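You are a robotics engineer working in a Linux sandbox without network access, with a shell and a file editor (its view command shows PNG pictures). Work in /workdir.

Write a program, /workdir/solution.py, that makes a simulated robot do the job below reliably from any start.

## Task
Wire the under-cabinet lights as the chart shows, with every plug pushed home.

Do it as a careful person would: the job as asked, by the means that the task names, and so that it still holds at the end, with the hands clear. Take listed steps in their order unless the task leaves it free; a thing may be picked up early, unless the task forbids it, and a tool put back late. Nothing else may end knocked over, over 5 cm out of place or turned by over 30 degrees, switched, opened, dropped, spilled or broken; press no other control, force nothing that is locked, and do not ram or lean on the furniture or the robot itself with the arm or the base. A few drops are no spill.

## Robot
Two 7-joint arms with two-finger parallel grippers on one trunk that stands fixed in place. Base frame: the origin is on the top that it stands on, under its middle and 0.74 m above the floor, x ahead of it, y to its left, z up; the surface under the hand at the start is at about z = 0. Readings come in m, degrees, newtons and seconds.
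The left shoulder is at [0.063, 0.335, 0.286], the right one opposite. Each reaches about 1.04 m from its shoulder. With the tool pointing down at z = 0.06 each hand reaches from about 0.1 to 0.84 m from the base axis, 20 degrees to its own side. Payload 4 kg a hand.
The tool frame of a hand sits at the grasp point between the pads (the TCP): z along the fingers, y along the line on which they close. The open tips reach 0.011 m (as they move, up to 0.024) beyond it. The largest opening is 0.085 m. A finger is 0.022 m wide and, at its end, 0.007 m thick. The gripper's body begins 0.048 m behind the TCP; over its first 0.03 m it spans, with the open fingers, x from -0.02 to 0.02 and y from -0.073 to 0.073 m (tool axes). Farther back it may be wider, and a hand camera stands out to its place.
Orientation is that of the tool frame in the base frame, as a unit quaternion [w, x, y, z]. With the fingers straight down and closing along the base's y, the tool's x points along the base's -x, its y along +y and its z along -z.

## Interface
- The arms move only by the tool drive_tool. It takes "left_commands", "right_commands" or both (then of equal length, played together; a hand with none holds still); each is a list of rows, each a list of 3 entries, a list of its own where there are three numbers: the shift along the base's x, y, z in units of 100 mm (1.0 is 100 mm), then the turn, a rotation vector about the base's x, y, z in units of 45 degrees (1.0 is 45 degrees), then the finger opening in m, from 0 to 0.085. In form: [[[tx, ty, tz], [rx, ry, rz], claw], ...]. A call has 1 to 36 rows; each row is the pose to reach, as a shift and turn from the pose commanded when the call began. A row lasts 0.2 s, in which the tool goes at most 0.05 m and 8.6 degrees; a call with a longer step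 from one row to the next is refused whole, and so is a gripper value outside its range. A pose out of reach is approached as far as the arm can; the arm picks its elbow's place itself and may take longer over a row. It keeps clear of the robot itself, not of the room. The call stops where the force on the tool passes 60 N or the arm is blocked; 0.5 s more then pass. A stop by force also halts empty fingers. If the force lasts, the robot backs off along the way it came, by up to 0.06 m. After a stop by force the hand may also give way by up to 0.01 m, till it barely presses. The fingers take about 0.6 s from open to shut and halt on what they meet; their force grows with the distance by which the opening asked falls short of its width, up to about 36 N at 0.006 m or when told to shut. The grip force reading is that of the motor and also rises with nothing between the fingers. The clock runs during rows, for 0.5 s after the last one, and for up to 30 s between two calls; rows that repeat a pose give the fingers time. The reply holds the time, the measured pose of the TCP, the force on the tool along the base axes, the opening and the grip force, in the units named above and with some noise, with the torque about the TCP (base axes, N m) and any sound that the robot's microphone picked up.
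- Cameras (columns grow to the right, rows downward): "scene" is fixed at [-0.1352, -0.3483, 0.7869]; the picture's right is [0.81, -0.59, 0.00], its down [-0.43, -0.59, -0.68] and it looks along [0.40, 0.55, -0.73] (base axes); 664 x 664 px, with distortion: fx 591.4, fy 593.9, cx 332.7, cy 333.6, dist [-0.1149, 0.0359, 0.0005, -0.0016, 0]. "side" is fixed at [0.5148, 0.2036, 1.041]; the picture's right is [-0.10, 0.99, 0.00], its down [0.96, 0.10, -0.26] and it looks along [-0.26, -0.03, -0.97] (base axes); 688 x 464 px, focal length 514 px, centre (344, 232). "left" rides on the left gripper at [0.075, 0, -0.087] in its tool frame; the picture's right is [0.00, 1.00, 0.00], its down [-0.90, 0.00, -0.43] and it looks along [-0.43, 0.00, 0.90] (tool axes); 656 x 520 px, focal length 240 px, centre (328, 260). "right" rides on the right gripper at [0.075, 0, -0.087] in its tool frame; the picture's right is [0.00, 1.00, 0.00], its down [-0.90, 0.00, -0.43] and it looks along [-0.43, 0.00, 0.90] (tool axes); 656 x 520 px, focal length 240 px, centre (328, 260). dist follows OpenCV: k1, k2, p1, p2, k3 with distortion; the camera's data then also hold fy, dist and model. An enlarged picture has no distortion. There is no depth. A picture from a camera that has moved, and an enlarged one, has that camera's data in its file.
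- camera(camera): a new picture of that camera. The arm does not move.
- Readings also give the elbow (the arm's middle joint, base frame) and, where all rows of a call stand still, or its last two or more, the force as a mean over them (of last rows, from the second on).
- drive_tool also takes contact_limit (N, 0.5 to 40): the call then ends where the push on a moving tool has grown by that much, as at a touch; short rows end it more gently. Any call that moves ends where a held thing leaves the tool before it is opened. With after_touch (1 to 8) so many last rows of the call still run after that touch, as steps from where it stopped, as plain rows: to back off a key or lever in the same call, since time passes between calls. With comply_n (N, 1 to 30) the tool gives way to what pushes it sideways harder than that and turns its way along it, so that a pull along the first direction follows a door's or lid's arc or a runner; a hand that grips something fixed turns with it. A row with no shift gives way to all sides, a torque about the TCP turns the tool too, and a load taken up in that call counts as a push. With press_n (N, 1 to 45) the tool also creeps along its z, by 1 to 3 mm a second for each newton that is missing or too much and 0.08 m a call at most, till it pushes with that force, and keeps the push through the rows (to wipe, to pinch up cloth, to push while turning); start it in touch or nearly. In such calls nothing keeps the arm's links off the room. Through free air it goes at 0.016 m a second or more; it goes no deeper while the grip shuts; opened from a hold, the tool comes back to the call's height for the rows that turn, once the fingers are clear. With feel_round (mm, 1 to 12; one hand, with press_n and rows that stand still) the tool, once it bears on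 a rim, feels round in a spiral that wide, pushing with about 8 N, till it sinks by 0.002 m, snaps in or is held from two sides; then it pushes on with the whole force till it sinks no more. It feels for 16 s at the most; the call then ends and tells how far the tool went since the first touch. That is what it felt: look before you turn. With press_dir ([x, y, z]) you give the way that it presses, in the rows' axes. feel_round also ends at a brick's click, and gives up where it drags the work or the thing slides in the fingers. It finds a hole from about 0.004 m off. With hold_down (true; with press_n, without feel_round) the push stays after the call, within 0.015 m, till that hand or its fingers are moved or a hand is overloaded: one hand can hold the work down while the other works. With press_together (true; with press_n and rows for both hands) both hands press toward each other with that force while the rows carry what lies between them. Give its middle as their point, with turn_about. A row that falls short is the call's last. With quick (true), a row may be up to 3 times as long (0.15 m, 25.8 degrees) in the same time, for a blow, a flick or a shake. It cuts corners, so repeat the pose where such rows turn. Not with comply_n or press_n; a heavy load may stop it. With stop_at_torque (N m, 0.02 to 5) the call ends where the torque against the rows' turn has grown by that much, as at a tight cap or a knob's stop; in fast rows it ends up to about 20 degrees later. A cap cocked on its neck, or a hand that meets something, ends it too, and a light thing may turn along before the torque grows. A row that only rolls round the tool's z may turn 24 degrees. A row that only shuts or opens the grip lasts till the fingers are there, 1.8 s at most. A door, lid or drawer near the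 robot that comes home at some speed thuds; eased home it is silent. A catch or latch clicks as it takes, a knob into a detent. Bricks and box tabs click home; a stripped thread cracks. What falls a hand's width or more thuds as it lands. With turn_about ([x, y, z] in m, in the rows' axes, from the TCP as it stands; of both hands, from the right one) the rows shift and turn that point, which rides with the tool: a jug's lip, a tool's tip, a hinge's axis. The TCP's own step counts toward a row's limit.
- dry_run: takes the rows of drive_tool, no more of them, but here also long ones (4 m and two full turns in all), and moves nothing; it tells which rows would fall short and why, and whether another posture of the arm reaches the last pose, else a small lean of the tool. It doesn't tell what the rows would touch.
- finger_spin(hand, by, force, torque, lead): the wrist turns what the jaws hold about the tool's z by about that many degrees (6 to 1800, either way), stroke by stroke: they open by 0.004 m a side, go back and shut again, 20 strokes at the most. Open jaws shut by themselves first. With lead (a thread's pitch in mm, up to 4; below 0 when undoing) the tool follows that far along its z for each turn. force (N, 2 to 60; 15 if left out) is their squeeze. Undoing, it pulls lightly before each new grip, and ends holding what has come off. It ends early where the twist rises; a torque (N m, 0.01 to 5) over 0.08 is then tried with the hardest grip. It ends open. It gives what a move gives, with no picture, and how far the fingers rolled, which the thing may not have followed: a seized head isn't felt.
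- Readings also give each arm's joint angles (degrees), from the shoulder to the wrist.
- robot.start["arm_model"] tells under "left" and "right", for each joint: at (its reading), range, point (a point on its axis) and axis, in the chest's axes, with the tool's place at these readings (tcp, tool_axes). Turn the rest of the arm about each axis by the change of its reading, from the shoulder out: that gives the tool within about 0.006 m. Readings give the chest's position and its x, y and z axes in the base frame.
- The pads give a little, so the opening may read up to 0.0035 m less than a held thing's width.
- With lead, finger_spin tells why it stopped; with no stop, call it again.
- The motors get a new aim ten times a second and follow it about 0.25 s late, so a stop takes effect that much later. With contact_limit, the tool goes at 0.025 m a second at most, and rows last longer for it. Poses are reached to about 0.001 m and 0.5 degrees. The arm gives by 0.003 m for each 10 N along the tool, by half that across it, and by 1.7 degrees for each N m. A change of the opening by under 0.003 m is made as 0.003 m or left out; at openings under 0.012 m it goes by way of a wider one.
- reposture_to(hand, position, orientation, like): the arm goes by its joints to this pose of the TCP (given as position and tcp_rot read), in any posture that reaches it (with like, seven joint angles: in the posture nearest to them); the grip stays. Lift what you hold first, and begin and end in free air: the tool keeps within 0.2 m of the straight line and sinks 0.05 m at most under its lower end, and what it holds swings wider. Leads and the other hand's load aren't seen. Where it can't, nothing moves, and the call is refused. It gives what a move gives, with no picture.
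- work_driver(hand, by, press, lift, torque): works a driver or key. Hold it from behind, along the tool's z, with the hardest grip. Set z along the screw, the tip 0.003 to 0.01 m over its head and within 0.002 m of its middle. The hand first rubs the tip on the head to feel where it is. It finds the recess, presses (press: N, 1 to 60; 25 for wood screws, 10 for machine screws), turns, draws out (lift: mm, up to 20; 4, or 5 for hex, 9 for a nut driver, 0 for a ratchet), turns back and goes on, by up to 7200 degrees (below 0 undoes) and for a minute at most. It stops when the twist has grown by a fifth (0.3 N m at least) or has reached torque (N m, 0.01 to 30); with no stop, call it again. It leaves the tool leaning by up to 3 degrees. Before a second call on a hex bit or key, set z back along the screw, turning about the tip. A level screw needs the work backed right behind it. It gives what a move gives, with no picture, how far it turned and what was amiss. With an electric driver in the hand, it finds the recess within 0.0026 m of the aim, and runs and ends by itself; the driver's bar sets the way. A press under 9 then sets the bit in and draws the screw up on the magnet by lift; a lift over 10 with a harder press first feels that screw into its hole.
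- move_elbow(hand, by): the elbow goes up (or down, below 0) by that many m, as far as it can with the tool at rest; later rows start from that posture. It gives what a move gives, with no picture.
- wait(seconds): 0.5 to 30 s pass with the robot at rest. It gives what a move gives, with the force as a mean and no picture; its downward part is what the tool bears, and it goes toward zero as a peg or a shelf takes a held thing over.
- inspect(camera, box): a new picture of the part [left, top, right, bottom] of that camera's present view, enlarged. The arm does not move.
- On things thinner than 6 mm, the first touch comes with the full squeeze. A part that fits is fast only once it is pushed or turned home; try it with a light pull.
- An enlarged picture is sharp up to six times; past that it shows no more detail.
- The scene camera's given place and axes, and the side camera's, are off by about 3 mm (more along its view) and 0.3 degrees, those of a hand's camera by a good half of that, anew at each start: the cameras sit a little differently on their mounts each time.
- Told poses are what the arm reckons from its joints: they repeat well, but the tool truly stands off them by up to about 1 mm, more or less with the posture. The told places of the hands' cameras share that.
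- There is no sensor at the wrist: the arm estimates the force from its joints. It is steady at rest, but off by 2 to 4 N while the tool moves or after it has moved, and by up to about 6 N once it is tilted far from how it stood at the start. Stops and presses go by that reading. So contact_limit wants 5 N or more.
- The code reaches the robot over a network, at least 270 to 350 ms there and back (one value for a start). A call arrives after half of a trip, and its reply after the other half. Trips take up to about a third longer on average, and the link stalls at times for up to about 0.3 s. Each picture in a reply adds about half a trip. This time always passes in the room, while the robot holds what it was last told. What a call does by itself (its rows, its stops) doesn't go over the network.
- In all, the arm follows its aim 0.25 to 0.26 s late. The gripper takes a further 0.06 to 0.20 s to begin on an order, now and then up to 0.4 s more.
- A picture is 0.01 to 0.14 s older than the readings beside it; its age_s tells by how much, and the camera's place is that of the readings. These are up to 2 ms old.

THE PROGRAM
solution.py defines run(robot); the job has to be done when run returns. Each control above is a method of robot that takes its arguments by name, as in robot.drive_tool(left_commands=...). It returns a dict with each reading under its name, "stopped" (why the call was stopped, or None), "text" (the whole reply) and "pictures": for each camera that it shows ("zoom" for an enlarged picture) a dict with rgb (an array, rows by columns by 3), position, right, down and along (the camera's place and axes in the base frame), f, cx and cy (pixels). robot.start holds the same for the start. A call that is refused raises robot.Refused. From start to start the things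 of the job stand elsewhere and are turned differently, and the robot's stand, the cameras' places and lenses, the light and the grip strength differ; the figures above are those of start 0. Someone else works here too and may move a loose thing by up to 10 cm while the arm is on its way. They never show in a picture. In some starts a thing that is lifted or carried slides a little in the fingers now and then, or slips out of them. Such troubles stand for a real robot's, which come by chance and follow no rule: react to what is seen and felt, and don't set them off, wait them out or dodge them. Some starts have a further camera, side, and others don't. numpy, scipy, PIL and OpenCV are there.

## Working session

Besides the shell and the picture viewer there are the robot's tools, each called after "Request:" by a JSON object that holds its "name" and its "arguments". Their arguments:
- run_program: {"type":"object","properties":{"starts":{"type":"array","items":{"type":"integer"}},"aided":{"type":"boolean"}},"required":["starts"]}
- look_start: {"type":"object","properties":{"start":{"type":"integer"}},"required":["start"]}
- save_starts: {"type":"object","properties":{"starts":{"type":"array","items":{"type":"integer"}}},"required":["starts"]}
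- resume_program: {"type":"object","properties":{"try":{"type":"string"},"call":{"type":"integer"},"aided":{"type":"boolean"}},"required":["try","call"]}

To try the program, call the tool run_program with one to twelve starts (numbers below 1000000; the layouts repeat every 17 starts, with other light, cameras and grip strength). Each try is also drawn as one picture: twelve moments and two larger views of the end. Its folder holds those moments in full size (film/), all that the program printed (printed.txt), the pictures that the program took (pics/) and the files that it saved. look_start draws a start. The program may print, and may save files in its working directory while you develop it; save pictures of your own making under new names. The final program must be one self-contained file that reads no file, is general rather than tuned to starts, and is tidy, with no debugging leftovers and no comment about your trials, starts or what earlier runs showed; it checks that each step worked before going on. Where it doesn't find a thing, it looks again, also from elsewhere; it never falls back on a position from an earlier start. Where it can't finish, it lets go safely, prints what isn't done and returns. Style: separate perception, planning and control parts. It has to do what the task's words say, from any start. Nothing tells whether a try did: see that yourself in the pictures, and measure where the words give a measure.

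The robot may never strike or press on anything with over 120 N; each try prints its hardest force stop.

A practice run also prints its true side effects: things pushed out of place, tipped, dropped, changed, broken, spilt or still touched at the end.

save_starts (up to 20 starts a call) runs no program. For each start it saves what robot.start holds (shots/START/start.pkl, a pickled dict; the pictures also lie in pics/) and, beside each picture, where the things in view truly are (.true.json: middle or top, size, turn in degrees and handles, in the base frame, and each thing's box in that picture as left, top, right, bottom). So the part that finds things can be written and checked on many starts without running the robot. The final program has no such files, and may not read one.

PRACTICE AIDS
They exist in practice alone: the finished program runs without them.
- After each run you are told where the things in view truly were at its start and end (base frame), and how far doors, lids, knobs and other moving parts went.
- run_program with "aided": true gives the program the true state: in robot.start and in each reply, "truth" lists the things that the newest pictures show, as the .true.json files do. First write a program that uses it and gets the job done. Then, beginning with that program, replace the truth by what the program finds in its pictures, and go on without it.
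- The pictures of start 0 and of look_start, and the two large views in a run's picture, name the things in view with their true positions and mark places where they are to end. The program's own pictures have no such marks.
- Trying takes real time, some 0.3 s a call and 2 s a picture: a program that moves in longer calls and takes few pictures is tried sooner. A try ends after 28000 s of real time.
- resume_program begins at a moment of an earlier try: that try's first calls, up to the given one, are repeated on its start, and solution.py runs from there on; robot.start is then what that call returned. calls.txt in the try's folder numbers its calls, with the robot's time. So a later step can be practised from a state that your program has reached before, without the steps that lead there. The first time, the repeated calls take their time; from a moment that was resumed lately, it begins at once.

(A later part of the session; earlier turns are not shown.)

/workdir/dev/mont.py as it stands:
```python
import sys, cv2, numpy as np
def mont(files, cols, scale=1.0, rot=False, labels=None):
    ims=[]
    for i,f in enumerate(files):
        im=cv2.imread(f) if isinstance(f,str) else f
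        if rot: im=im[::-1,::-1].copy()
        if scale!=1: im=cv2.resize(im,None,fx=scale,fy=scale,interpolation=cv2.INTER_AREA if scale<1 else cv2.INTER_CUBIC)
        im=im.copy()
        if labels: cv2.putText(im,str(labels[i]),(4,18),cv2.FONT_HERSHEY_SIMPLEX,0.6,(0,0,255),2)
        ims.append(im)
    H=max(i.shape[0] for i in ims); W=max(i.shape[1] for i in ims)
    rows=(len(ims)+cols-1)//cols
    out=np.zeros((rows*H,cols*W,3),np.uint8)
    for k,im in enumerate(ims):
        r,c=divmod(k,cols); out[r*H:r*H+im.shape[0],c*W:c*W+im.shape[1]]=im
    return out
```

```bash
cd /workdir && sed -n 118,240p src/60_plan.py
```

```text
        azimuth = heading_of((start.origin + goal.origin) / 2 - arm.shoulder)
        for radius, heading in itertools.product((0.35, 0.5), (tool_angles(start)[0], tool_angles(goal)[0])):
            stop = tool_frame((arm.shoulder + radius * turn(azimuth)[:, 0]) * [1, 1, 0] + 0.2 * UP, heading)
            if arm.board.local(stop.origin)[0] < 0.03:
                options += [rated(arm.route(start, stop, first) + arm.route(stop, goal, second))
                            for first, second in ((0, 0), (360, 0), (-360, 0), (0, 360), (0, -360))]
    return min(options, key=lambda option: option[0])


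def park_place(arm):
    """A place high up and out to the arm's own side, or as far round as the board allows."""
    limit = max(0.1, arm.board.local(arm.shoulder)[0] - 0.03)
    places = [(arm.shoulder + 0.36 * turn(azimuth)[:, 0]) * [1, 1, 0] + 0.30 * UP
              for azimuth in np.sign(arm.shoulder[1]) * np.arange(55.0, -60.0, -5.0)]
    return next((place for place in places if arm.board.local(place)[0] <= limit), places[0])


def park_pose(arm, start, twist):
    poses = [tool_frame(park_place(arm), tool_angles(start)[0] + swing) for swing in range(-150, 181, 30)]
    return min(poses, key=lambda pose: plan_route(arm, start, twist, pose)[0] + 3 * arm.strain([pose]))


def rest_pose(arm, start):
    """An easy pose near the start, from which a way to most places is open."""
    azimuth = np.clip(heading_of(start.origin - arm.shoulder), -45, 45)
    place = arm.board.local(arm.shoulder + 0.45 * turn(azimuth)[:, 0])
    return tool_frame(arm.board.point([min(place[0], -0.05), place[1], 0.2]), tool_angles(start)[0])


def plan_look(arms, working, board, place, pitch, leeway):
    """The hand and pose for a picture from that place (board axes), or from about `leeway` to its side."""
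    options = []
    for (side, arm), share, roll in itertools.product(arms.items(), np.linspace(-3, 3, 19), (0, 22, -22)):
        if roll * share <= 0:
            pose = board @ tool_frame(place + np.array([0.0, share * leeway, 0.0]), 0.0, roll, pitch)
            cost = 2 * arm.strain([pose]) + share ** 2 + (roll / 22) ** 2
            options.append((cost + CHANGE_OF_HANDS * (side != working), side, pose))
    return min(options, key=lambda option: option[0])[1:]


def socket_groups(names):
    """These sockets, in groups that one picture can show."""
    groups = []
    for name in sorted(names, key=SOCKETS.get):
        if not groups or SOCKETS[name] - SOCKETS[groups[-1][0]] > 0.13:
            groups.append([])
        groups[-1].append(name)
    return groups


def calibration_poses(arm, board):
    """Sockets, the easiest first, with poses from which a hand's camera sees them from different sides."""
    def poses_for(name):
        return [frame(board.point(socket_place(name)), board.heading + swing) @ tool_frame([-back, 0.0, height])
                for swing, back, height in ((-30, 0.035, 0.05), (0, 0.02, 0.13), (0, 0.055, 0.04), (30, 0.035, 0.05))]

    names = sorted(SOCKETS, key=lambda name: arm.strain(poses_for(name)) - len(neighbours(name)))
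    return [(name, poses_for(name)) for name in names]


def neighbours(socket):
    return [name for name, y in SOCKETS.items() if 0 < abs(y - SOCKETS[socket]) < 0.045]


def clears_board(tool, board, taken):
    """Whether the nearly shut gripper keeps off the board and the plugs in the taken sockets."""
    outline = [(0.011, 0.018, 0.024), (0.011, 0.018, 0.005), (0.012, 0.03, -0.015), (0.02, 0.05, -0.035),
               (0.022, 0.066, -0.05), (0.045, 0.045, -0.08)]
    points = [(x * i, y * j, z) for x, y, z in outline for i in (-1, 0, 1) for j in (-1, -0.5, 0, 0.5, 1)]
    depth, side, height = board.local(tool.point([*points, (0.095, 0.025, -0.075), (0.095, -0.025, -0.075)])).T
    along = (side > BOARD_RIGHT - 0.01) & (side < BOARD_LEFT + 0.01)
    hits = along & ((depth > BOARD_FRONT - 0.003) & (height < BOARD_TOP + 0.004) | (depth > -0.003) & (height < 0.062))
    among_plugs = (depth > -PLUG_TAIL - 0.008) & (height < SOCKET_HEIGHT + 0.012)
    for socket in taken:
        hits |= among_plugs & (np.abs(side - SOCKETS[socket]) < 0.011)
    return not hits.any()


# =============================================================================
# Planning: taking a plug to its socket
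# =============================================================================

def backed(tool, distance):
    return tool.shifted(-distance * tool.axes[:, 2])


def pinch_pose(point, heading, pitch, roll, clearance, opening):
    """The tool pose with the pads about a point, as deep as the table allows."""
    lean, tip = np.radians([pitch, roll])
    corner = FINGER_HALF_WIDTH * abs(np.sin(lean)) + (opening / 2 + FINGER_THICKNESS) * abs(np.sin(tip))
    depth = min((point[2] - clearance - corner) / (np.cos(lean) * np.cos(tip)), 0.0045)
    return backed(tool_frame(point, heading, roll, pitch), FINGER_REACH - depth)


def plug_grasp(plug, pitch, roll, clearance):
    """The tool pose that takes a plug by its body, with the fingers clear of its front."""
    lean = np.radians(pitch)
    back = 0.0040 + FINGER_HALF_WIDTH / np.cos(lean) + 0.012 * max(-np.tan(lean), 0.0)
    heading, _, own_pitch = turn_angles(plug.axes)
    return pinch_pose(plug.point([-back, 0, 0]), heading, pitch + own_pitch, roll, clearance, PLUG_OPENING)


def hold_of(grasp, plug):
    """The plug's pose in the tool's axes once the pads have centred and squared it."""
    hold = grasp.inverse() @ plug
    along = unit(hold.axes[:, 0] * [1, 0, 1])
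    across = np.array([0.0, 1.0, 0.0])
    return Frame(hold.origin * [1, 0, 1], np.column_stack([along, across, np.cross(along, across)]))


def seat_pose(board, socket, roll=0.0):
    return board @ frame(socket_place(socket), 0.0, roll)


def before_seat(seat, hold, distance):
    """The tool pose that holds the plug's body this far before the socket."""
    return seat @ frame([-distance, 0, 0]) @ hold.inverse()


def fingers_lead(hold):
    """How far the fingers stand out past the front of the plug's body, at the height of the housings."""
    corners = box_corners((-FINGER_HALF_WIDTH, FINGER_HALF_WIDTH), (0.0,), (FINGER_REACH - 0.022, FINGER_REACH))
    return hold.local(corners)[:, 0].max()
```

```bash
cd /workdir && cat src/40_leads.py
```

```text
# =============================================================================
# Perception: the leads on the table
# =============================================================================

COLOURS = ("black", "white")
OTHER_COLOUR = {"black": "white", "white": "black"}


@dataclass(eq=False)
class Plug:
    """A plug, loose or in a socket. `doubts` tells how much speaks against each other plug as its mate."""
    colour: str
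    pose: Frame
    socket: str = None
    mate: "Plug" = None
    cord: np.ndarray = None
    doubts: dict = field(default_factory=dict)
    mishaps: int = 0

    @property
    def middle(self):
        return self.pose.point([-BODY_LENGTH / 2, 0.0, 0.0])

    @property
    def tail(self):
        return self.pose.point([-PLUG_TAIL, 0.0, 0.0])

    @property
    def certainty(self):
        return min((doubt for other, doubt in self.doubts.items() if other is not self.mate), default=np.inf)

    def lies_like(self, other):
        return np.linalg.norm(self.middle - other.middle) < 0.014 and angle_between(self.pose, other.pose) < 35


def patch(xs, ys, z, step=0.001):
    """A grid of points on a level rectangle."""
    columns, rows = (int(round((high - low) / step)) + 1 for low, high in (xs, ys))
    return plane_grid(np.array([xs[0], ys[0], z]), np.array([step, 0, 0]), np.array([0, step, 0]), columns, rows)


class TableMap:
    """The table before the board as seen from one place: how white and how black each cell is."""
    CELL, HEIGHT = 0.001, 0.004

    def __init__(self, views, board, pillars, centre=(-0.21, 0.0), reach=(0.24, 0.66)):
        self.views, self.board = views, board
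        self.low = np.array(centre[:2]) - reach
        columns, rows = np.ceil(np.array(reach) / self.CELL).astype(int) * 2
        self.grid = plane_grid(board.point([*self.low, self.HEIGHT]), board.axes[:, 0] * self.CELL,
                               board.axes[:, 1] * self.CELL, columns, rows)
        self.seen = np.zeros((rows, columns), bool)
        self.layers = {colour: np.zeros((rows, columns), np.float32) for colour in COLOURS}
        for view in views:
            self._paint(view, pillars)

    def _paint(self, view, pillars):
        colours, seen = view.sample(self.grid)
        local = view.camera.local(self.grid)
        seen &= local[..., 1] < FINGERS_IN_VIEW * local[..., 2]
        seen &= self.board.local(self.grid)[..., 0] < BOARD_FRONT - 0.002
        sight = self.grid[..., :2] - view.camera.origin[:2]
        for centre, radius in pillars:
            offset = centre - view.camera.origin[:2]
            share = np.clip(sight @ offset / np.maximum(np.sum(sight ** 2, axis=-1), 1e-9), 0, 1)
            seen &= np.linalg.norm(sight * share[..., None] - offset, axis=-1) > radius
        if seen.sum() < 100:
            return
        table = np.median(colours[seen], axis=0)
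        shade = colours / table
        tint = (shade[..., 0] - shade[..., 2]) / (shade[..., 0] + shade[..., 2] + 0.1)
        neutral = max((table[2] - table[0]) / (table[2] + table[0]), 0.1)
        whiteness = np.clip((shade[..., 0] - 1.08) / 0.4, 0, 1) * np.clip(2.5 * tint / neutral - 0.3, 0, 1)
        self.layers["white"][seen] = whiteness[seen]
        self.layers["black"][seen] = np.clip((0.68 - shade[..., 2]) / 0.25, 0, 1)[seen]
        self.seen |= seen

    def cells(self, points):
        """Where points in space show in the map (column, row), parallax included."""
        eye = self.views[0].camera.origin
        flat = eye + (points - eye) * (self.HEIGHT - eye[2]) / (points[..., 2:] - eye[2])
        return (self.board.local(flat)[..., :2] - self.low) / self.CELL

    def points(self, cells, height):
        """The points at that height which show in these cells."""
        eye = self.views[0].camera.origin
        cells = np.asarray(cells, float)
        flat = self.board.point(np.concatenate([self.low + cells * self.CELL,
                                                np.full_like(cells[..., :1], self.HEIGHT)], axis=-1))
        return eye + (flat - eye) * (height - eye[2]) / (self.HEIGHT - eye[2])

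    def read(self, layer, cells, outside=0.0):
        return ndimage.map_coordinates(layer, np.moveaxis(cells, -1, 0)[::-1], order=1, cval=outside)

    def at(self, layer, points, outside=0.0):
        return self.read(layer, self.cells(points), outside)

    def view_of(self, point):
        """The picture that has this point farthest from its borders."""
        return max(self.views, key=lambda view: np.min(view.size / 2 - np.abs(view.project(point) - view.size / 2)))

    def cover(self, plug):
        """Which cells that plug hides, with a small margin."""
        cover, half = np.zeros(self.seen.shape, np.uint8), BODY_HALF + 0.002
        corners = box_corners((-BODY_LENGTH - 0.002, 0.002), (-half, half), (-BODY_HALF, BODY_HALF))
        cv2.fillConvexPoly(cover, cv2.convexHull(np.int32(np.round(self.cells(plug.pose.point(corners))))), 1)
        ends = self.cells(plug.pose.point([[PIN_LENGTH - 0.002, 0, 0], [0.002 - PLUG_TAIL, 0, 0]]))
        return cv2.polylines(cover, [np.int32(np.round(ends))], False, 1, 11)

    def clutter(self, plug, cord=None):
        """Which cells hold something other than that plug and that stretch of its cord."""
        own, other = (np.uint8(self.layers[colour] > 0.7) for colour in (plug.colour, OTHER_COLOUR[plug.colour]))
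        if cord is not None:
            cv2.polylines(own, [np.int32(np.round(self.cells(cord)))], False, 0, 9)
        taken = (own | other) * (1 - self.cover(plug))
        return cv2.morphologyEx(taken, cv2.MORPH_OPEN, np.ones((2, 2), np.uint8)).astype(np.float32)


def plug_patterns(cell):
    """For each heading: a pattern that answers to a whole plug, and one that covers its body."""
    half = int(0.032 / cell)
    row, column = np.mgrid[-2 * half - 0.5:2 * half + 1, -2 * half - 0.5:2 * half + 1] * cell / 2
    zones = [((-0.012, 0.012), (0.0, 0.005), 1.0), ((-0.012, 0.012), (0.011, 0.015), -0.4),
             ((-0.028, -0.014), (0.0, 0.0025), 0.3), ((-0.027, -0.019), (0.007, 0.011), -0.2),
             ((0.026, 0.031), (0.0, 0.004), -0.2), ((0.018, 0.023), (0.005, 0.009), -0.2)]
    for heading in np.arange(0.0, 360.0, 10.0):
        cos, sin = np.cos(np.radians(heading)), np.sin(np.radians(heading))
        x, y = column * cos + row * sin, np.abs(row * cos - column * sin)
        masks = [((x > xs[0]) & (x < xs[1]) & (y >= ys[0]) & (y < ys[1])).astype(np.float32) for xs, ys, _ in zones]
        masks = [cv2.resize(mask, None, fx=0.5, fy=0.5, interpolation=cv2.INTER_AREA) for mask in masks]
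        yield heading, sum(mask * (zone[2] / mask.sum()) for mask, zone in zip(masks, zones)), masks[0] / masks[0].sum()


def plug_merit(table, colour, fit):
    """How well a fit explains the picture: its outline, a cord at its tail, and a bare pin at its front."""
    def shade(layer, xs, half=0.001):
        return table.at(table.layers[layer], fit.pose.point(patch(xs, (-half, half), 0.0))).max(axis=0).mean()

    merit = fit.body_match + fit.end_match + shade(colour, (-0.042, -0.029), 0.002)
    if colour == "black":
        return merit + 0.5 * shade("white", (0.004, 0.008)) - 0.5 * shade("black", (0.005, 0.009), 0.0)
    return merit + 0.5 - 0.7 * shade("white", (0.013, 0.018), 0.002)


def find_loose_plugs(table, colour, seated=()):
    """All plugs of that colour that lie in the map, the clearest first."""
    layer = cv2.resize(table.layers[colour], None, fx=0.5, fy=0.5, interpolation=cv2.INTER_AREA)
    score, headings = np.zeros_like(layer), np.zeros_like(layer)
    for heading, whole, body in plug_patterns(2 * table.CELL):
        answer = cv2.filter2D(layer, -1, whole, borderType=cv2.BORDER_CONSTANT)
        answer *= cv2.filter2D(layer, -1, body, borderType=cv2.BORDER_CONSTANT) > 0.55
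        headings[answer > score] = heading
        score = np.maximum(score, answer)
    rows, columns = np.nonzero((score == ndimage.maximum_filter(score, 5)) & (score > 0.5))
    rated = []
    for index in np.argsort(-score[rows, columns])[:16]:
        row, column = rows[index], columns[index]
        middle = table.points(2 * np.array([column, row]) + 0.5, BODY_HALF)
        edges = EdgeImage(table.view_of(middle), colour, middle)
        for flip in (0, 180):
            guess = frame(middle, table.board.heading + headings[row, column] + flip) @ frame([BODY_LENGTH / 2, 0, 0])
            fit = fit_lying_plug(edges, guess)
            if fit.body_match > 0.45:
                rated.append((plug_merit(table, colour, fit), Plug(colour, fit.pose)))
    plugs = []
    for merit, plug in sorted(rated, key=lambda entry: -entry[0]):
        if merit > 2.0 and not any(overlap(table, plug, other) for other in [*plugs, *seated]):
            plugs.append(plug)
    return plugs


def overlap(table, plug, other):
    """Whether the bodies of two plugs show in the same place."""
    spine = patch((-BODY_LENGTH + 0.004, -0.004), (0.0, 0.0), 0.0, 0.002)[0]
    first, second = table.cells(plug.pose.point(spine)), table.cells(other.pose.point(spine))
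    return np.linalg.norm(first[:, None] - second, axis=-1).min() * table.CELL < 0.006


class CordTracer:
    """Follows a cord from a plug through the map, keeping all smooth ways open at crossings."""
    STEP, BEAM, HOPELESS = 4.0, 500, 120.0
    BENDS = np.radians([0, 4, -4, 8, -8, 13, -13, 19, -19, 27, -27, 36, -36])

    def __init__(self, table, colour):
        self.table = table
        own, other = table.layers[colour], table.layers[OTHER_COLOUR[colour]]
        likeness = np.clip(cv2.GaussianBlur(own, (0, 0), 1.0) / 0.85, 0, 1)
        covered = cv2.dilate(other, np.ones((3, 3), np.uint8))
        self.toll = np.where(table.seen, 4.0 * (1 - likeness) ** 2 * (1 - 0.85 * covered), 0.5).astype(np.float32)

    def _exit(self, plug):
        """Where and which way the cord leaves a plug in the map, and how much longer its droop makes it look."""
        tail, middle = self.table.cells(plug.tail), self.table.cells(plug.middle)
        foot = self.table.cells(plug.tail * [1, 1, 0] + CORD_RADIUS * UP)
        droop = np.dot(foot - tail, unit(tail - middle)) * self.table.CELL - (plug.tail[2] - CORD_RADIUS) ** 2 / 0.11
        return tail, np.arctan2(*(tail - middle)[::-1]), droop

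    def trace(self, plug, others):
        """(cost, the cord's points) for each other plug that the cord may end at, and under None for no end."""
        tail, angle, droop = self._exit(plug)
        places = tail + np.linspace(-2, 2, 5)[:, None] * [-np.sin(angle), np.cos(angle)]
        angles, bends, costs = np.full(5, angle), np.zeros(5), np.zeros(5)
        history, endings = [(places, np.arange(5))], {}
        exits = [self._exit(other) for other in others]
        stride = self.STEP * self.table.CELL
        for count in range(1, int((CORD_LENGTH + 0.05) / stride)):
            parents = np.repeat(np.arange(len(places)), len(self.BENDS))
            new_bends = np.tile(self.BENDS, len(places))
            angles = angles[parents] + new_bends
            strides = self.STEP * np.column_stack([np.cos(angles), np.sin(angles)])
            places = places[parents] + strides
            tolls = self.table.read(self.toll, np.stack([places, places - strides / 2]), 0.5).mean(axis=0)
            costs = costs[parents] + tolls + (new_bends / 0.3) ** 2 + ((new_bends - bends[parents]) / 0.3) ** 2
            order = np.argsort(costs)
            keys = np.round(np.column_stack([places / 1.5, angles % (2 * np.pi) / 0.14])[order]) @ [1e7, 1e3, 1]
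            keep = order[np.sort(np.unique(keys, return_index=True)[1])[:self.BEAM]]
            places, angles, bends, costs = places[keep], angles[keep], new_bends[keep], costs[keep]
            history.append((places, parents[keep]))
            if count * stride < CORD_LENGTH:
                endings[None] = (costs.min(), count, costs.argmin())
            for other, (end, end_angle, end_droop) in zip(others, exits):
                spread = 0.008 if plug.socket or other.socket else 0.005
                misfit = ((count * stride - droop - end_droop - CORD_LENGTH) / spread) ** 2
                totals = (costs + min(misfit, 12 + 0.1 * misfit, 50) + np.sum((places - end) ** 2, axis=1) / 4
                          + 10 * (1 + np.cos(angles - end_angle)))
                if totals.min() < endings.get(other, (self.HOPELESS,))[0]:
                    endings[other] = (totals.min(), count, totals.argmin())
        return {other: (cost, self._walk_back(history, *where)) for other, (cost, *where) in endings.items()}

    def _walk_back(self, history, count, index):
        cells = []
        for places, parents in history[count::-1]:
            cells.append(places[index])
            index = parents[index]
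        return self.table.points(np.array(cells[::-1]), CORD_RADIUS)


def pairings(plugs):
    """All ways to pair these plugs off; a plug paired with None has its mate out of sight."""
    if not plugs:
        yield []
        return
    for mate in [None, *plugs[1:]]:
        for rest in pairings([plug for plug in plugs[1:] if plug is not mate]):
            yield [(plugs[0], mate), *rest]


def pair_off(table, plugs, earlier, expected):
    """Gives each plug its mate and cord, from the cords in the map and from what was known earlier.

    `earlier` maps a plug to its earlier self; `expected` is how many plugs there must be.
    """
    tracer = CordTracer(table, plugs[0].colour)
    traces = {plug: tracer.trace(plug, [other for other in plugs if other is not plug]) for plug in plugs}
    known = {plug: earlier[plug].doubts for plug in plugs if plug in earlier}
    still_there = set(earlier.values())

    def remembered(plug, mate):
        doubts = known.get(plug, {})
        if mate in earlier and earlier[mate] in doubts:
            return doubts[earlier[mate]]
        return min((doubt for other, doubt in doubts.items() if other not in still_there), default=0.0)

    def cost(plug, mate):
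        if mate is None:
            seen = min(traces[plug][None][0], 40) + (15 if len(plugs) != expected else 60)
        else:
            seen = min(traces[a].get(b, (tracer.HOPELESS,))[0] for a, b in ((plug, mate), (mate, plug)))
        return seen + 0.2 * min(remembered(plug, mate), 80)

    costs = {(plug, mate): cost(plug, mate) for plug in plugs for mate in [None, *plugs] if mate is not plug}
    totals = {}
    for pairing in pairings(plugs):
        pairs = pairing + [(mate, plug) for plug, mate in pairing if mate is not None]
        total = sum(costs[pair] for pair in pairs)
        for pair in pairs:
            totals[pair] = min(total, totals.get(pair, np.inf))
    best = min(totals.values())
    for plug in plugs:
        plug.doubts = {mate: total - best for (one, mate), total in totals.items() if one is plug}
        plug.mate = min(plug.doubts, key=plug.doubts.get)
        forward, backward = traces[plug].get(plug.mate), traces.get(plug.mate, {}).get(plug)
        plug.cord = forward[1] if forward else backward[1][::-1] if backward else traces[plug][None][1]


def find_leads(table, colour, before, seated, expected):
    """The loose plugs of a colour, paired off among themselves and with the seated ones that lack a seated mate."""
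    loose = find_loose_plugs(table, colour, seated)[:expected + 2]
    waiting = [plug for plug in seated if plug.colour == colour and not (plug.mate and plug.mate.socket)]
    earlier = {plug: plug for plug in waiting}
    for plug, old in itertools.product(loose, before):
        if old.colour == colour and plug.lies_like(old) and plug not in earlier and old not in earlier.values():
            earlier[plug], plug.mishaps = old, old.mishaps
    if loose or waiting:
        pair_off(table, loose + waiting, earlier, expected + len(waiting))
    return loose


def finger_room(table, plug):
    """How high the fingertips must stay to take a loose plug, or None where it is covered or hemmed in."""
    clutter = table.clutter(plug)
    bulky = cv2.morphologyEx(clutter, cv2.MORPH_OPEN, cv2.getStructuringElement(cv2.MORPH_ELLIPSE, (7, 7)))
    ground = frame(plug.pose.origin * [1, 1, 0], plug.pose.heading)

    def area(layer, xs, ys, z=TableMap.HEIGHT):
        return np.array([table.at(layer, ground.point(patch(xs, ys, z) * [1, side, 1])).sum() for side in (1, -1)])

    if area(table.layers[OTHER_COLOUR[plug.colour]], (-0.025, -0.003), (0.0, 0.004), 2 * BODY_HALF).sum() > 18:
        return None
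    if area(bulky, (-0.027, -0.003), (0.008, 0.018)).max() > 10:
        return None
    if area(clutter, (-0.030, 0.003), (0.008, 0.012)).min() > 4:
        return None
    return HIGH_TIPS if area(clutter, (-0.029, -0.001), (0.008, 0.019)).max() > 3 else LOW_TIPS


def is_touched(table, plug):
    """Whether another cord seems to lie on a loose plug, right against it, or at its pin."""
    labels = ndimage.label(table.clutter(plug, plug.cord[:6]), np.ones((3, 3)))[0]
    no_mere_shadow = (labels > 0) & (np.bincount(labels.ravel())[labels] > 30)
    rim = cv2.dilate(table.cover(plug), cv2.getStructuringElement(cv2.MORPH_ELLIPSE, (7, 7)))
    touches = np.argwhere(rim * no_mere_shadow)[:, ::-1]
    at_pin = plug.pose.local(table.points(touches, plug.middle[2]))[:, 0] > 0
    return len(touches) > 18 or at_pin.sum() > 1


def find_cord(table, colour, point, heading):
    """The point of the cord that runs by near the given one, or None."""
    across = frame(point, heading)
    strip = patch((-0.003, 0.003), (-0.012, 0.012), 0.0)
    profile = ndimage.uniform_filter1d(table.at(table.layers[colour], across.point(strip)).mean(axis=1), 3)
    best = np.argmax(profile - 15 * np.abs(strip[:, 0, 1]))
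    return across.point([0.0, strip[best, 0, 1], 0.0]) if profile[best] > 0.45 else None


def cords_between_pads(table, point, heading):
    """How many cords' worth of things the pads would shut on at that point."""
    pads = frame(point, heading).point(patch((-FINGER_HALF_WIDTH, FINGER_HALF_WIDTH), (-0.01, 0.01), 0.0))
    taken = sum(table.at((layer > 0.7).astype(np.float32), pads) for layer in table.layers.values())
    return taken.sum(axis=0).mean() * table.CELL / (2 * CORD_RADIUS)
```

```bash
cd /workdir && cat src/50_chart.py dev/t_order.py dev/hooks.py dev/spies.py dev/build.sh dev/sum.sh dev/seg.sh
```

```text
# =============================================================================
# Perception: the chart
# =============================================================================

CHART_WORDS = sorted({word for name in SOCKETS for word in name.split()} | {"BLACK", "WHITE", ">"})
PRINT_CELL, FAINTEST_PRINT = 0.0009, 0.02
LETTER_WIDTHS = {"I": 0.4, "123>": 0.83, "LT": 0.89, "EPSVY": 0.97, "GO": 1.13, "M": 1.21, "W": 1.37}  # in heights


@dataclass(frozen=True)
class Link:
    """One line of the chart: a lead of that colour between two sockets."""
    colour: str
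    ends: tuple

    @property
    def place(self):
        return np.mean([SOCKETS[end] for end in self.ends])

    def __str__(self):
        return f"{self.colour} lead from {self.ends[0]} to {self.ends[1]}"


def chart_face(board):
    """The plane of the chart's face: x to the right as one reads, y down its slope."""
    right, down = -board.axes[:, 1], -board.axes @ unit(np.array(CHART_SLOPE))
    return Frame(board.point([CHART_FOOT, 0.0, 0.0]), np.column_stack([right, down, np.cross(right, down)]))


def chart_ink(view, board):
    """How dark the print is on the lower part of the chart, seen square on and with its lines level."""
    face = chart_face(board)
    grid = plane_grid(face.point([-0.36, -0.19, 0.0]), face.axes[:, 0] * PRINT_CELL, face.axes[:, 1] * PRINT_CELL,
                      int(0.72 / PRINT_CELL), int(0.23 / PRINT_CELL))
    grey = cv2.GaussianBlur(view.sample(grid)[0].mean(axis=-1), (0, 0), 0.8)
    paper = cv2.morphologyEx(grey, cv2.MORPH_CLOSE, np.ones((int(0.009 / PRINT_CELL),) * 2, np.uint8))
    ink = (paper - grey) / (paper + 30)
    sheared = (cv2.warpAffine(ink, np.float32([[1, 0, 0], [slope, 1, -slope * ink.shape[1] / 2]]), ink.shape[::-1])
               for slope in np.linspace(-0.08, 0.08, 41))
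    return max(sheared, key=lambda ink: np.sum(np.abs(np.diff(ink, axis=1)).sum(axis=1) ** 2))


def printed(word, height=60):
    """The word in a plain typeface, with blank paper round it."""
    pictures = []
    for letter in word:
        drawn = np.zeros((100, 100), np.uint8)
        face = cv2.FONT_HERSHEY_COMPLEX if letter.isdigit() else cv2.FONT_HERSHEY_SIMPLEX
        cv2.putText(drawn, letter, (10, 75), face, 2.4, 255, 9)
        left, top, columns, rows = cv2.boundingRect(drawn)
        glyph = np.float32(drawn[top:top + rows, left:left + columns])
        width = next((width for letters, width in LETTER_WIDTHS.items() if letter in letters), 1.05)
        pictures.append(np.pad(cv2.resize(glyph, (round((width - 0.17) * height), height)), ((0, 0), (5, 5))))
    return np.pad(np.hstack(pictures), ((12, 12), (16, 16)))


def strokes(ink):
    """The ink without what runs on evenly along the line."""
    return ink - 0.85 * ndimage.uniform_filter1d(ink, int(0.02 / PRINT_CELL), axis=1, mode="constant")


def find_words(ink):
    """(row, column, word) for the middle of each of the chart's words that shows in the ink."""
    ink, sightings = strokes(ink), []
    sizes, stretches = np.arange(0.0105, 0.0155, 0.0008), np.linspace(0.95, 1.05, 5)
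    for word, size, stretch in itertools.product(CHART_WORDS, sizes, stretches):
        scale = size / PRINT_CELL / 60
        pattern = cv2.resize(printed(word), None, fx=scale * stretch, fy=scale, interpolation=cv2.INTER_AREA)
        pattern = strokes(cv2.GaussianBlur(pattern, (0, 0), 1.0))
        height, width = pattern.shape
        score = cv2.matchTemplate(ink, pattern, cv2.TM_CCOEFF_NORMED) + 0.04 * min(len(word), 5)
        for row, column in zip(*np.nonzero((score > 0.65) & (score == cv2.dilate(score, np.ones((5, 5)))))):
            if ink[row:row + height, column:column + width].std() > FAINTEST_PRINT:
                sightings.append((score[row, column], row + height / 2, column + width / 2,
                                  width / 2 - 0.2 * height, word))
    kept = []
    for _, row, column, half, word in sorted(sightings, reverse=True):
        if all(abs(row - other[0]) * PRINT_CELL > 0.012 or abs(column - other[1]) > half + other[2] for other in kept):
            kept.append((row, column, half, word))
    return sorted((row, column, word) for row, column, _, word in kept)


def read_chart(view, board):
    """The links that the chart lists, or None unless they read so that each socket is named once."""
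    words, names, links = find_words(chart_ink(view, board)), "|".join(SOCKETS), []
    for line_row, _, _ in words:
        line = sorted((column, word) for row, column, word in words if abs(row - line_row) * PRINT_CELL < 0.007)
        match = re.search(f"(BLACK|WHITE) ({names}) > ({names})", " ".join(word for _, word in line))
        link = Link(match[1].lower(), (match[2], match[3])) if match else None
        if link is not None and link not in links:
            links.append(link)
    return links if sorted(end for link in links for end in link.ends) == sorted(SOCKETS) else None


import replay, numpy as np, json, glob, itertools
m=replay.program(); np.set_printoptions(precision=3,suppress=True,linewidth=200)
links=[('DRIVER OUT','DIMMER IN'),('DIMMER OUT','CONTROLLER IN'),('CONTROLLER 3','SINK'),('CONTROLLER 1','RANGE'),('CONTROLLER 2','PANTRY')]
def shape(link):
    ys=[m.SOCKETS[e] for e in link]; s=(np.arange(80)+0.5)/80
    ang=np.pi*s-np.linspace(-1,1.5,101)[:,None]*np.sin(2*np.pi*s)-0.38*np.sin(4*np.pi*s)
    p=np.cumsum(np.stack([-np.cos(ang),np.sin(ang)],-1),axis=1)*0.395/80
    return p[np.argmin(abs(p[:,-1,1]-np.ptp(ys)))]+[-m.PLUG_TAIL,min(ys)]
U=[shape(l) for l in links]; print([ (u[:,0].min().round(3),(u[:,1].max()-max(m.SOCKETS[e] for e in l)).round(3)) for u,l in zip(U,links)])
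import pickle
for L in range(17):
    st=pickle.load(open(f'../shots/{L}/start.pkl','rb'))
    board=m.find_board([m.View.of(p) for p in st['pictures'].values()])
    T={}
    for f in glob.glob(f'../shots/{L}/pics/*.true.json'):
        d=json.load(open(f)); d=d if isinstance(d,list) else d.get('things',d.get('truth'))
        for t in d:
            if 'plug' in t['name']: T[tuple(np.round(t['centre'],3))]=t['name']
    P=sorted(((n[0],board.local(np.array(c))[:2]) for c,n in T.items()),key=lambda e:(e[0],-e[1][1]))
    if len(P)!=10: print(L,'only',len(P)); continue
    leads=[[P[2*i][1],P[2*i+1][1]] for i in range(5)]
    D=np.array([[[np.linalg.norm(u-p,axis=1).min() for p in lead] for lead in leads] for u in U])
    H=np.exp(-(D/0.022)**2).sum(-1); np.fill_diagonal(H,0)
    cost=lambda o:sum(H[a,b]+0.02*(a>b) for a,b in itertools.combinations(o,2))
    best=min(itertools.permutations(range(5)),key=cost)
    print(L,'chart %.2f'%cost(range(5)),[(a,b,(D[a,b]*1000).round().astype(int).tolist()) for a,b in itertools.combinations(range(5),2) if H[a,b]>0.25],'| best %.2f'%cost(best),best,[(a,b,(D[a,b]*1000).round().astype(int).tolist()) for a,b in itertools.combinations(best,2) if H[a,b]>0.25])
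# ---- development hooks (never part of the final program) ----
import pickle as _pk, time as _time, traceback as _tb, os as _os
np.set_printoptions(precision=4, suppress=True, linewidth=220)
_LOG = None
def log(*a):
    if _LOG: print(*a, file=_LOG, flush=True)
class DevStop(BaseException): pass
def _strip(r):
    r = dict(r)
    if r.get('pictures'): r['pictures'] = {k: {kk: vv for kk, vv in p.items() if kk != 'rgb'} for k, p in r['pictures'].items()}
    return r
class Rec:
    def __init__(s, robot):
        s._r = robot; s.start = robot.start; s.Refused = robot.Refused; s.calls = [('start', {}, _strip(robot.start))]; s.truth = robot.start.get('truth'); s.npic = 0
    def __getattr__(s, name):
        def call(**kw):
            try: r = getattr(s._r, name)(**kw)
            except s.Refused as e:
                log('   REFUSED', name, e); s.calls.append((name, kw, str(e))); raise
            s.calls.append((name, kw, _strip(r)))
            n = len(s.calls) - 1
            if r.get('pictures'):
                s.truth = r.get('truth'); log(f'   #{n} pic{s.npic}', name, kw); s.npic += len(r['pictures'])
            elif 'left_position' in r:
                h = kw.get('hand') or ('left' if 'left_commands' in kw else 'right')
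                q = r[h + '_tcp_rot']; p = Frame(np.array(r[h + '_position']), Rotation.from_quat([*q[1:], q[0]]).as_matrix())
                extra = [l[:200] for l in r['text'].split('\n') if not l.startswith(("left_", "right_", "chest", "time", "stops so far", "left joints", "right joints"))]
                opts = {k: (np.round(v, 2).tolist() if isinstance(v, list) else v) for k, v in kw.items() if 'commands' not in k}
                log(f'   #{n} t{r["time"]}', h[0], len(kw.get(h + '_commands', [])), opts or '', p.origin, tool_angles(p).round(1), 'F', r[h + '_force'], 'w', r[h + '_gripper_width'], 'j7', r[h + '_joint angles'][6], extra or '')
            return r
        return call
def spy(owner, name, show):
    g = globals(); f = g[name] if owner is None else getattr(owner, name)
    def wrapped(*a, **k):
        t = _time.process_time()
        try: out = f(*a, **k)
        except Exception as e:
            log(name, 'raised', repr(e)); raise
        try:
            s = show(out, *a, **k)
            if s is not None: log(f'{name} [{_time.process_time() - t:.1f}s]', s)
        except Exception: log(name, 'spy failed', _tb.format_exc())
        return out
    if owner is None: g[name] = wrapped
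    else: setattr(owner, name, wrapped)
REC = None
def true_plugs():
    return [frame(t['centre'], t['yaw'] + 90) @ frame([0.008, 0, 0]) for t in (REC.truth or []) if 'plug' in t['name']]
def vs_truth(pose):
    T = true_plugs()
    if not T: return ''
    t = min(T, key=lambda t: np.linalg.norm(t.origin - pose.origin))
    return f'err {(pose.point([-0.008,0,0]) - t.point([-0.008,0,0])) @ pose.axes * 1000} dh {wrap(pose.heading - t.heading):.1f}'
_run = run
def run(robot):
    global _LOG, REC
    _LOG = open(getattr(robot, 'log_name', 'log.txt') if 'Replay' in type(robot).__name__ else 'log.txt', 'w'); REC = Rec(robot)
    try: _run(REC)
    except DevStop: pass
    except Exception: log(_tb.format_exc()); print(_tb.format_exc())
    finally:
        log('cpu', _time.process_time())
        if 'Replay' not in type(robot).__name__: _pk.dump(REC.calls, open('rec.pkl', 'wb'))
def _p(plug): return f'{plug.colour[0]}{plug.middle[:2].round(3)}h{plug.pose.heading:.0f}' if plug is not None else 'None'
spy(Hand, 'calibrate', lambda out, h, b: f'{h.side} {out} {h.calibration.values * 1000} {h.calibration.board.origin}')
spy(Hand, 'sight_sockets', lambda out, h, v, names, s: f'{list(out)} of {names} miss {np.abs(h.calibration._misses(h.calibration.values)[-1]) * 1000 if out else None}' if len(names) == 1 else None)
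spy(Job, 'survey', lambda out, j, y: f'y={y:.2f} ' + ' | '.join(f'{_p(p)}>{(p.mate.socket or j.loose.index(p.mate)) if p.mate else None} c{p.certainty:.0f}' for p in j.loose))
spy(None, 'plan_transfer', lambda t, *a: 'none' if t is None else f'{t.side} {_p(t.plug)} -> {t.socket} pitch {t.pitch} roll {t.roll} seat {t.seat_roll} cost {t.cost:.1f} sure {t.plug.certainty:.0f}')
spy(None, 'plan_tug', lambda t, now, plug, *a: 'none' if t is None else f'{_p(plug)} {t.side} at {t.point} h{t.heading:.0f} pitch {t.pitch} open {t.opening} shift {t.shift} cost {t.cost:.1f}')
spy(None, 'plan_step', lambda t, now, options: f'NOTE no step; {len(options)} options' if t is None else None)
spy(None, 'hidden_mate', lambda t, plug: f'NOTE phantom {_p(t)}')
spy(None, 'finger_room', lambda out, table, plug: f'{_p(plug)} {out} ' + vs_truth(plug.pose))
_fits = []
spy(None, 'fit_plug', lambda out, *a: _fits.append(out))
def _held(pose, view, colour, tool, exp):
    if pose is None: return 'none'
    fit = next(f for f in _fits[::-1] if f.pose is pose); del _fits[:]
    moved, turned = exp.local(pose.origin) * 1000, turn_angles(exp.axes.T @ pose.axes).round(1)
    return f'match {fit.body_match:.2f} {fit.end_match:.2f} moved {moved} {turned} ' + vs_truth(pose) + (' NOTE slid' if np.abs(moved).max() > 2 or np.abs(turned).max() > 4 else '')
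spy(None, 'fit_held_plug', _held)
spy(None, 'enter', lambda out, hand, seat, hold: f'{out} at {seat.local((hand.pose @ hold).origin) * 1000}')
spy(None, 'push_home', lambda out, hand, seat, hold: f'{out}')
spy(None, 'plan_relay', lambda t, now, plug, *a: 'NOTE none' if t is None else f'NOTE {_p(plug)} {t.side} flip {t.flip} pitch {t.pitch} to {t.goal.origin} h{t.goal.heading:.0f}')
spy(None, 'read_chart', lambda out, *a: 'NOTE unread' if out is None else str([l.ends for l in out]))
for _n in ('take', 'plug_in', 'push_again', 'pull', 'lay_over'): spy(None, _n, lambda *a: None)
spy(Hand, 'travel', lambda *a, **k: None)
spy(None, 'rest_pose', lambda out, *a: 'NOTE rest')
spy(None, 'is_touched', lambda out, table, plug: f'NOTE {_p(plug)}' if out else None)
spy(Hand, 'recover', lambda out, h: f'NOTE {h.contorted} {h.joints}')
spy(Job, 'is_empty', lambda out, j, name: f'NOTE {name} {out}')
def _gap(out, view, colour, seat):
    m = max(f.match for f in _fits[-3:]); del _fits[:]
    return f'{colour} {seat.origin} {None if out is None else round(out * 1000, 1)} match {m:.2f}' + (' NOTE' if out is None or abs(out) > 0.0015 else '')
spy(None, 'seated_gap', _gap)
#!/bin/bash
# build.sh            -> final program
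# build.sh a.py b.py  -> program + dev files appended
cd /workdir
cat src/*.py > solution.py
for f in "$@"; do cat dev/$f >> solution.py; done
python3 -c "import ast;ast.parse(open('/workdir/solution.py').read())" && wc -l solution.py
#!/bin/bash
# sum.sh RUNPREFIX : notable events
for d in /workdir/runs/$1*; do echo "== $(basename $d)"; grep -E "raised|REFUSED|Traceback|Error|plan_tug|feel_round|out of reach|heard: [^s]|left the|slid|stopped in row.*(60 N|block)|push_home.*False|calibrate.*False|fit_held_plug.*none|NOTE|enter.*False" $d/log.txt | sed 's/the force on the tool changed[^]]*/TOUCH/; s/stopped in row \([0-9]*\) ([a-z]* hand): /r\1 /g; s/, .press_dir.: \[[^]]*\]//' | cut -c1-${2:-220}; echo "snaps: $(grep 'heard: snap' $d/log.txt | grep -o "press_n': [0-9]*" | cut -d' ' -f2 | tr '\n' ' ') min certainty: $(grep '^survey' $d/log.txt | grep -o ' c[0-9]*' | tr -d ' c' | sort -n | head -3 | tr '\n' ' ')"; done
#!/bin/bash
# seg.sh RUN from to : log between two call numbers
f=$(ls -d /workdir/runs/$1* | tail -1)/log.txt
awk -v a=$2 -v b=$3 '/^   #/{n=substr($1,2)+0} n>=a&&n<=b' $f | sed 's/the force on the tool changed[^]]*/TOUCH/; s/stopped in row \([0-9]*\) ([a-z]* hand): /r\1 /g; s/, .press_dir.: \[[^]]*\]//' | cut -c1-${4:-300}
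```

```bash
cd /workdir && cat dev/pics.py dev/replay.py; grep -n "inspect" runs/027_start6129/log.txt | head -12; cd dev && python3 t_order.py
```

```text
"""pics.py RUN n1,n2,.. [cols] [scale] : montage of the pictures of these calls (hand pictures turned so that ahead is up)"""
import sys,cv2
from replay import Replay
from mont import mont
R=Replay(sys.argv[1]); ns=[int(x) for x in sys.argv[2].split(',')]; ims=[]
for n in ns:
    p=list(R.reply(n)['pictures'].values())[0]; im=p['rgb'][...,::-1]
    ims.append(im[::-1,::-1] if R.calls[n][1]['camera'] in('left','right') else cv2.resize(im,(656,520)))
cv2.imwrite('m0.png',mont(ims,int(sys.argv[3]) if len(sys.argv)>3 else 3,float(sys.argv[4]) if len(sys.argv)>4 else 0.6,labels=ns))
"""replay.py RUN : runs the current solution.py against a recorded try (as long as the calls agree in kind)."""
import sys,glob,pickle,os,types,cv2,numpy as np
class Replay:
    class Refused(Exception): pass
    def __init__(s,run,upto=None):
        s.dir=sorted(glob.glob('/workdir/runs/%s*'%run))[-1]; s.calls=pickle.load(open(s.dir+'/rec.pkl','rb')); s.log_name='/workdir/dev/replay.txt'
        s.files=[f for f in sorted(glob.glob(s.dir+'/pics/*.png'),key=lambda f:int(os.path.basename(f).split('_')[0])) if not os.path.basename(f).startswith('000_')]
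        s.start=s.calls[0][2]; s.n=0; s.upto=upto; k=0; s.pic_of={}
        for c,p in s.start['pictures'].items(): p['rgb']=cv2.imread(f'{s.dir}/pics/000_{c}.png')[...,::-1].copy()
        for n,(name,kw,r) in enumerate(s.calls):
            if n and isinstance(r,dict) and r.get('pictures'): s.pic_of[n]=k; k+=1
    def reply(s,n):
        r=s.calls[n][2]
        if n in s.pic_of:
            r=dict(r); r['pictures']={c:dict(p,rgb=cv2.imread(s.files[s.pic_of[n]])[...,::-1].copy()) for c,p in r['pictures'].items()}
        return r
    def __getattr__(s,name):
        def call(**kw):
            s.n+=1
            if s.n>=len(s.calls) or s.calls[s.n][0]!=name or (s.upto and s.n>s.upto): print('replay ends at',s.n); raise sys.modules['prog'].DevStop()
            if isinstance(s.calls[s.n][2],str): raise s.Refused(s.calls[s.n][2])
            return s.reply(s.n)
        return call
def program(path='/workdir/solution.py'):
    m=types.ModuleType('prog'); sys.modules['prog']=m; exec(compile(open(path).read(),path,'exec'),m.__dict__); return m
def capture(run,names,upto=None,path=None):
    """Replays with the try's own program (or another), and gives the arguments and results of the named functions."""
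    R=Replay(run,upto); m=program(path or R.dir+'/solution.py'); got={n:[] for n in names}
    for n in names:
        owner,attr=(getattr(m,n.split('.')[0]),n.split('.')[1]) if '.' in n else (m,n)
        def wrap(f,n=n):
            def g(*a,**k):
                e=[a,None,R.n,m.REC.truth]; got[n].append(e); e[1]=f(*a,**k); return e[1]
            return g
        setattr(owner,attr,wrap(getattr(owner,attr)))
    m.run(R); return got
if __name__=='__main__':
    program().run(Replay(sys.argv[1],int(sys.argv[2]) if len(sys.argv)>2 else None))
4:   #4 pic0 inspect {'camera': 'left', 'box': [259, 260, 399, 371]}
6:   #6 pic1 inspect {'camera': 'left', 'box': [259, 197, 391, 301]}
8:   #8 pic2 inspect {'camera': 'left', 'box': [249, 286, 403, 407]}
10:   #10 pic3 inspect {'camera': 'left', 'box': [255, 256, 395, 367]}
16:   #15 pic4 inspect {'camera': 'right', 'box': [260, 260, 399, 370]}
18:   #17 pic5 inspect {'camera': 'right', 'box': [260, 198, 391, 302]}
20:   #19 pic6 inspect {'camera': 'right', 'box': [247, 284, 400, 405]}
22:   #21 pic7 inspect {'camera': 'right', 'box': [251, 256, 394, 369]}
25:   #23 pic8 inspect {'camera': 'right', 'box': [83, 0, 578, 393]}
28:   #25 pic9 inspect {'camera': 'right', 'box': [0, 0, 370, 293]}
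29:   #26 pic10 inspect {'camera': 'right', 'box': [286, 0, 656, 293]}
38:   #29 pic11 inspect {'camera': 'left', 'box': [253, 198, 402, 315]}
[(np.float64(-0.179), np.float64(0.032)), (np.float64(-0.157), np.float64(0.008)), (np.float64(-0.152), np.float64(0.004)), (np.float64(-0.16), np.float64(0.007)), (np.float64(-0.129), np.float64(-0.0))]
0 chart 1.49 [(1, 2, [2, 51]), (2, 3, [19, 79])] | best 0.96 (0, 3, 2, 1, 4) [(3, 2, [31, 24]), (2, 1, [31, 24])]
1 chart 1.60 [(1, 2, [15, 65]), (2, 3, [4, 47])] | best 1.15 (0, 1, 3, 2, 4) [(1, 2, [15, 65]), (3, 2, [20, 35])]
2 chart 0.54 [(2, 3, [18, 73])] | best 0.48 (0, 1, 3, 2, 4) [(3, 2, [20, 72])]
3 chart 0.44 [(1, 2, [26, 29])] | best 0.44 (0, 1, 2, 3, 4) [(1, 2, [26, 29])]
4 chart 1.35 [(1, 2, [53, 2])] | best 0.29 (2, 1, 0, 3, 4) []
5 chart 1.94 [(1, 2, [5, 60]), (2, 3, [4, 51])] | best 1.50 (0, 1, 3, 2, 4) [(1, 2, [5, 60]), (3, 2, [20, 36])]
6 chart 1.07 [(0, 1, [1, 43])] | best 0.06 (2, 1, 0, 3, 4) []
7 chart 2.08 [(0, 1, [4, 58]), (1, 2, [23, 33]), (2, 3, [14, 65])] | best 0.73 (2, 1, 0, 3, 4) [(2, 3, [14, 65])]
8 chart 0.71 [(0, 1, [13, 64])] | best 0.07 (1, 0, 2, 3, 4) []
9 chart 2.44 [(0, 1, [14, 46]), (1, 2, [64, 8]), (2, 3, [42, 8])] | best 0.13 (3, 2, 1, 0, 4) []
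10 chart 1.81 [(1, 2, [36, 16]), (2, 3, [7, 26])] | best 1.52 (0, 1, 3, 2, 4) [(1, 2, [36, 16]), (3, 2, [63, 10])]
11 chart 1.22 [(1, 2, [23, 78]), (2, 3, [10, 46])] | best 1.12 (1, 0, 3, 2, 4) [(1, 2, [23, 78]), (3, 2, [12, 44])]
12 chart 0.85 [(1, 2, [21, 75]), (2, 3, [25, 30])] | best 0.85 (0, 1, 2, 3, 4) [(1, 2, [21, 75]), (2, 3, [25, 30])]
13 chart 0.82 [(1, 2, [26, 81]), (2, 3, [21, 76])] | best 0.48 (2, 1, 0, 3, 4) [(2, 3, [21, 76])]
14 chart 1.30 [(0, 1, [24, 78]), (1, 2, [2, 54])] | best 0.07 (2, 1, 0, 3, 4) []
15 chart 0.64 [(1, 2, [30, 27])] | best 0.42 (0, 2, 1, 3, 4) []
16 chart 1.84 [(0, 1, [9, 64]), (1, 2, [1, 55])] | best 0.07 (2, 1, 0, 3, 4) []
```

```bash
cd /workdir/dev && python3 pics.py 027_start6129 23,25,26 3 0.8; sed -n 25,36p ../runs/027_start6129/log.txt | cut -c1-600
```

```text
   #23 pic8 inspect {'camera': 'right', 'box': [83, 0, 578, 393]}
read_chart [1.8s] [('DRIVER OUT', 'DIMMER IN'), ('DIMMER OUT', 'CONTROLLER IN'), ('CONTROLLER 3', 'SINK'), ('CONTROLLER 1', 'RANGE'), ('CONTROLLER 2', 'PANTRY')]
   #24 t44.1 r 9  [ 0.3163 -0.0487  0.2996] [89.8 -0.2  0.3] F [0.5, 0.8, -0.7] w 0.0851 j7 -136.5 
   #25 pic9 inspect {'camera': 'right', 'box': [0, 0, 370, 293]}
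   #26 pic10 inspect {'camera': 'right', 'box': [286, 0, 656, 293]}
survey [3.6s] y=0.26 b[ 0.315 -0.099]h100>1 c111 | b[ 0.259 -0.109]h100>0 c111 | b[0.378 0.023]h62>3 c112 | b[ 0.428 -0.003]h62>2 c112 | w[0.58  0.037]h102>7 c24 | w[ 0.712 -0.01 ]h71>6 c21 | w[0.66 0.01]h69>5 c21 | w[0.525 0.025]h102>4 c24
finger_room [0.0s] b[ 0.259 -0.109]h100 0.002 
finger_room [0.0s] b[ 0.315 -0.099]h100 0.0048 
finger_room [0.0s] b[ 0.259 -0.109]h100 0.002 
finger_room [0.0s] b[ 0.315 -0.099]h100 0.0048 
plan_transfer [0.2s] left b[ 0.259 -0.109]h100 -> DRIVER OUT pitch 0 roll 0 seat 0 cost 1.0 sure 111
   #27 t53.0 r 16  [ 0.2624 -0.6283  0.3008] [30.1 -0.   0.1] F [-0.1, 0.4, -1.5] w 0.0851 j7 -77.6 
```

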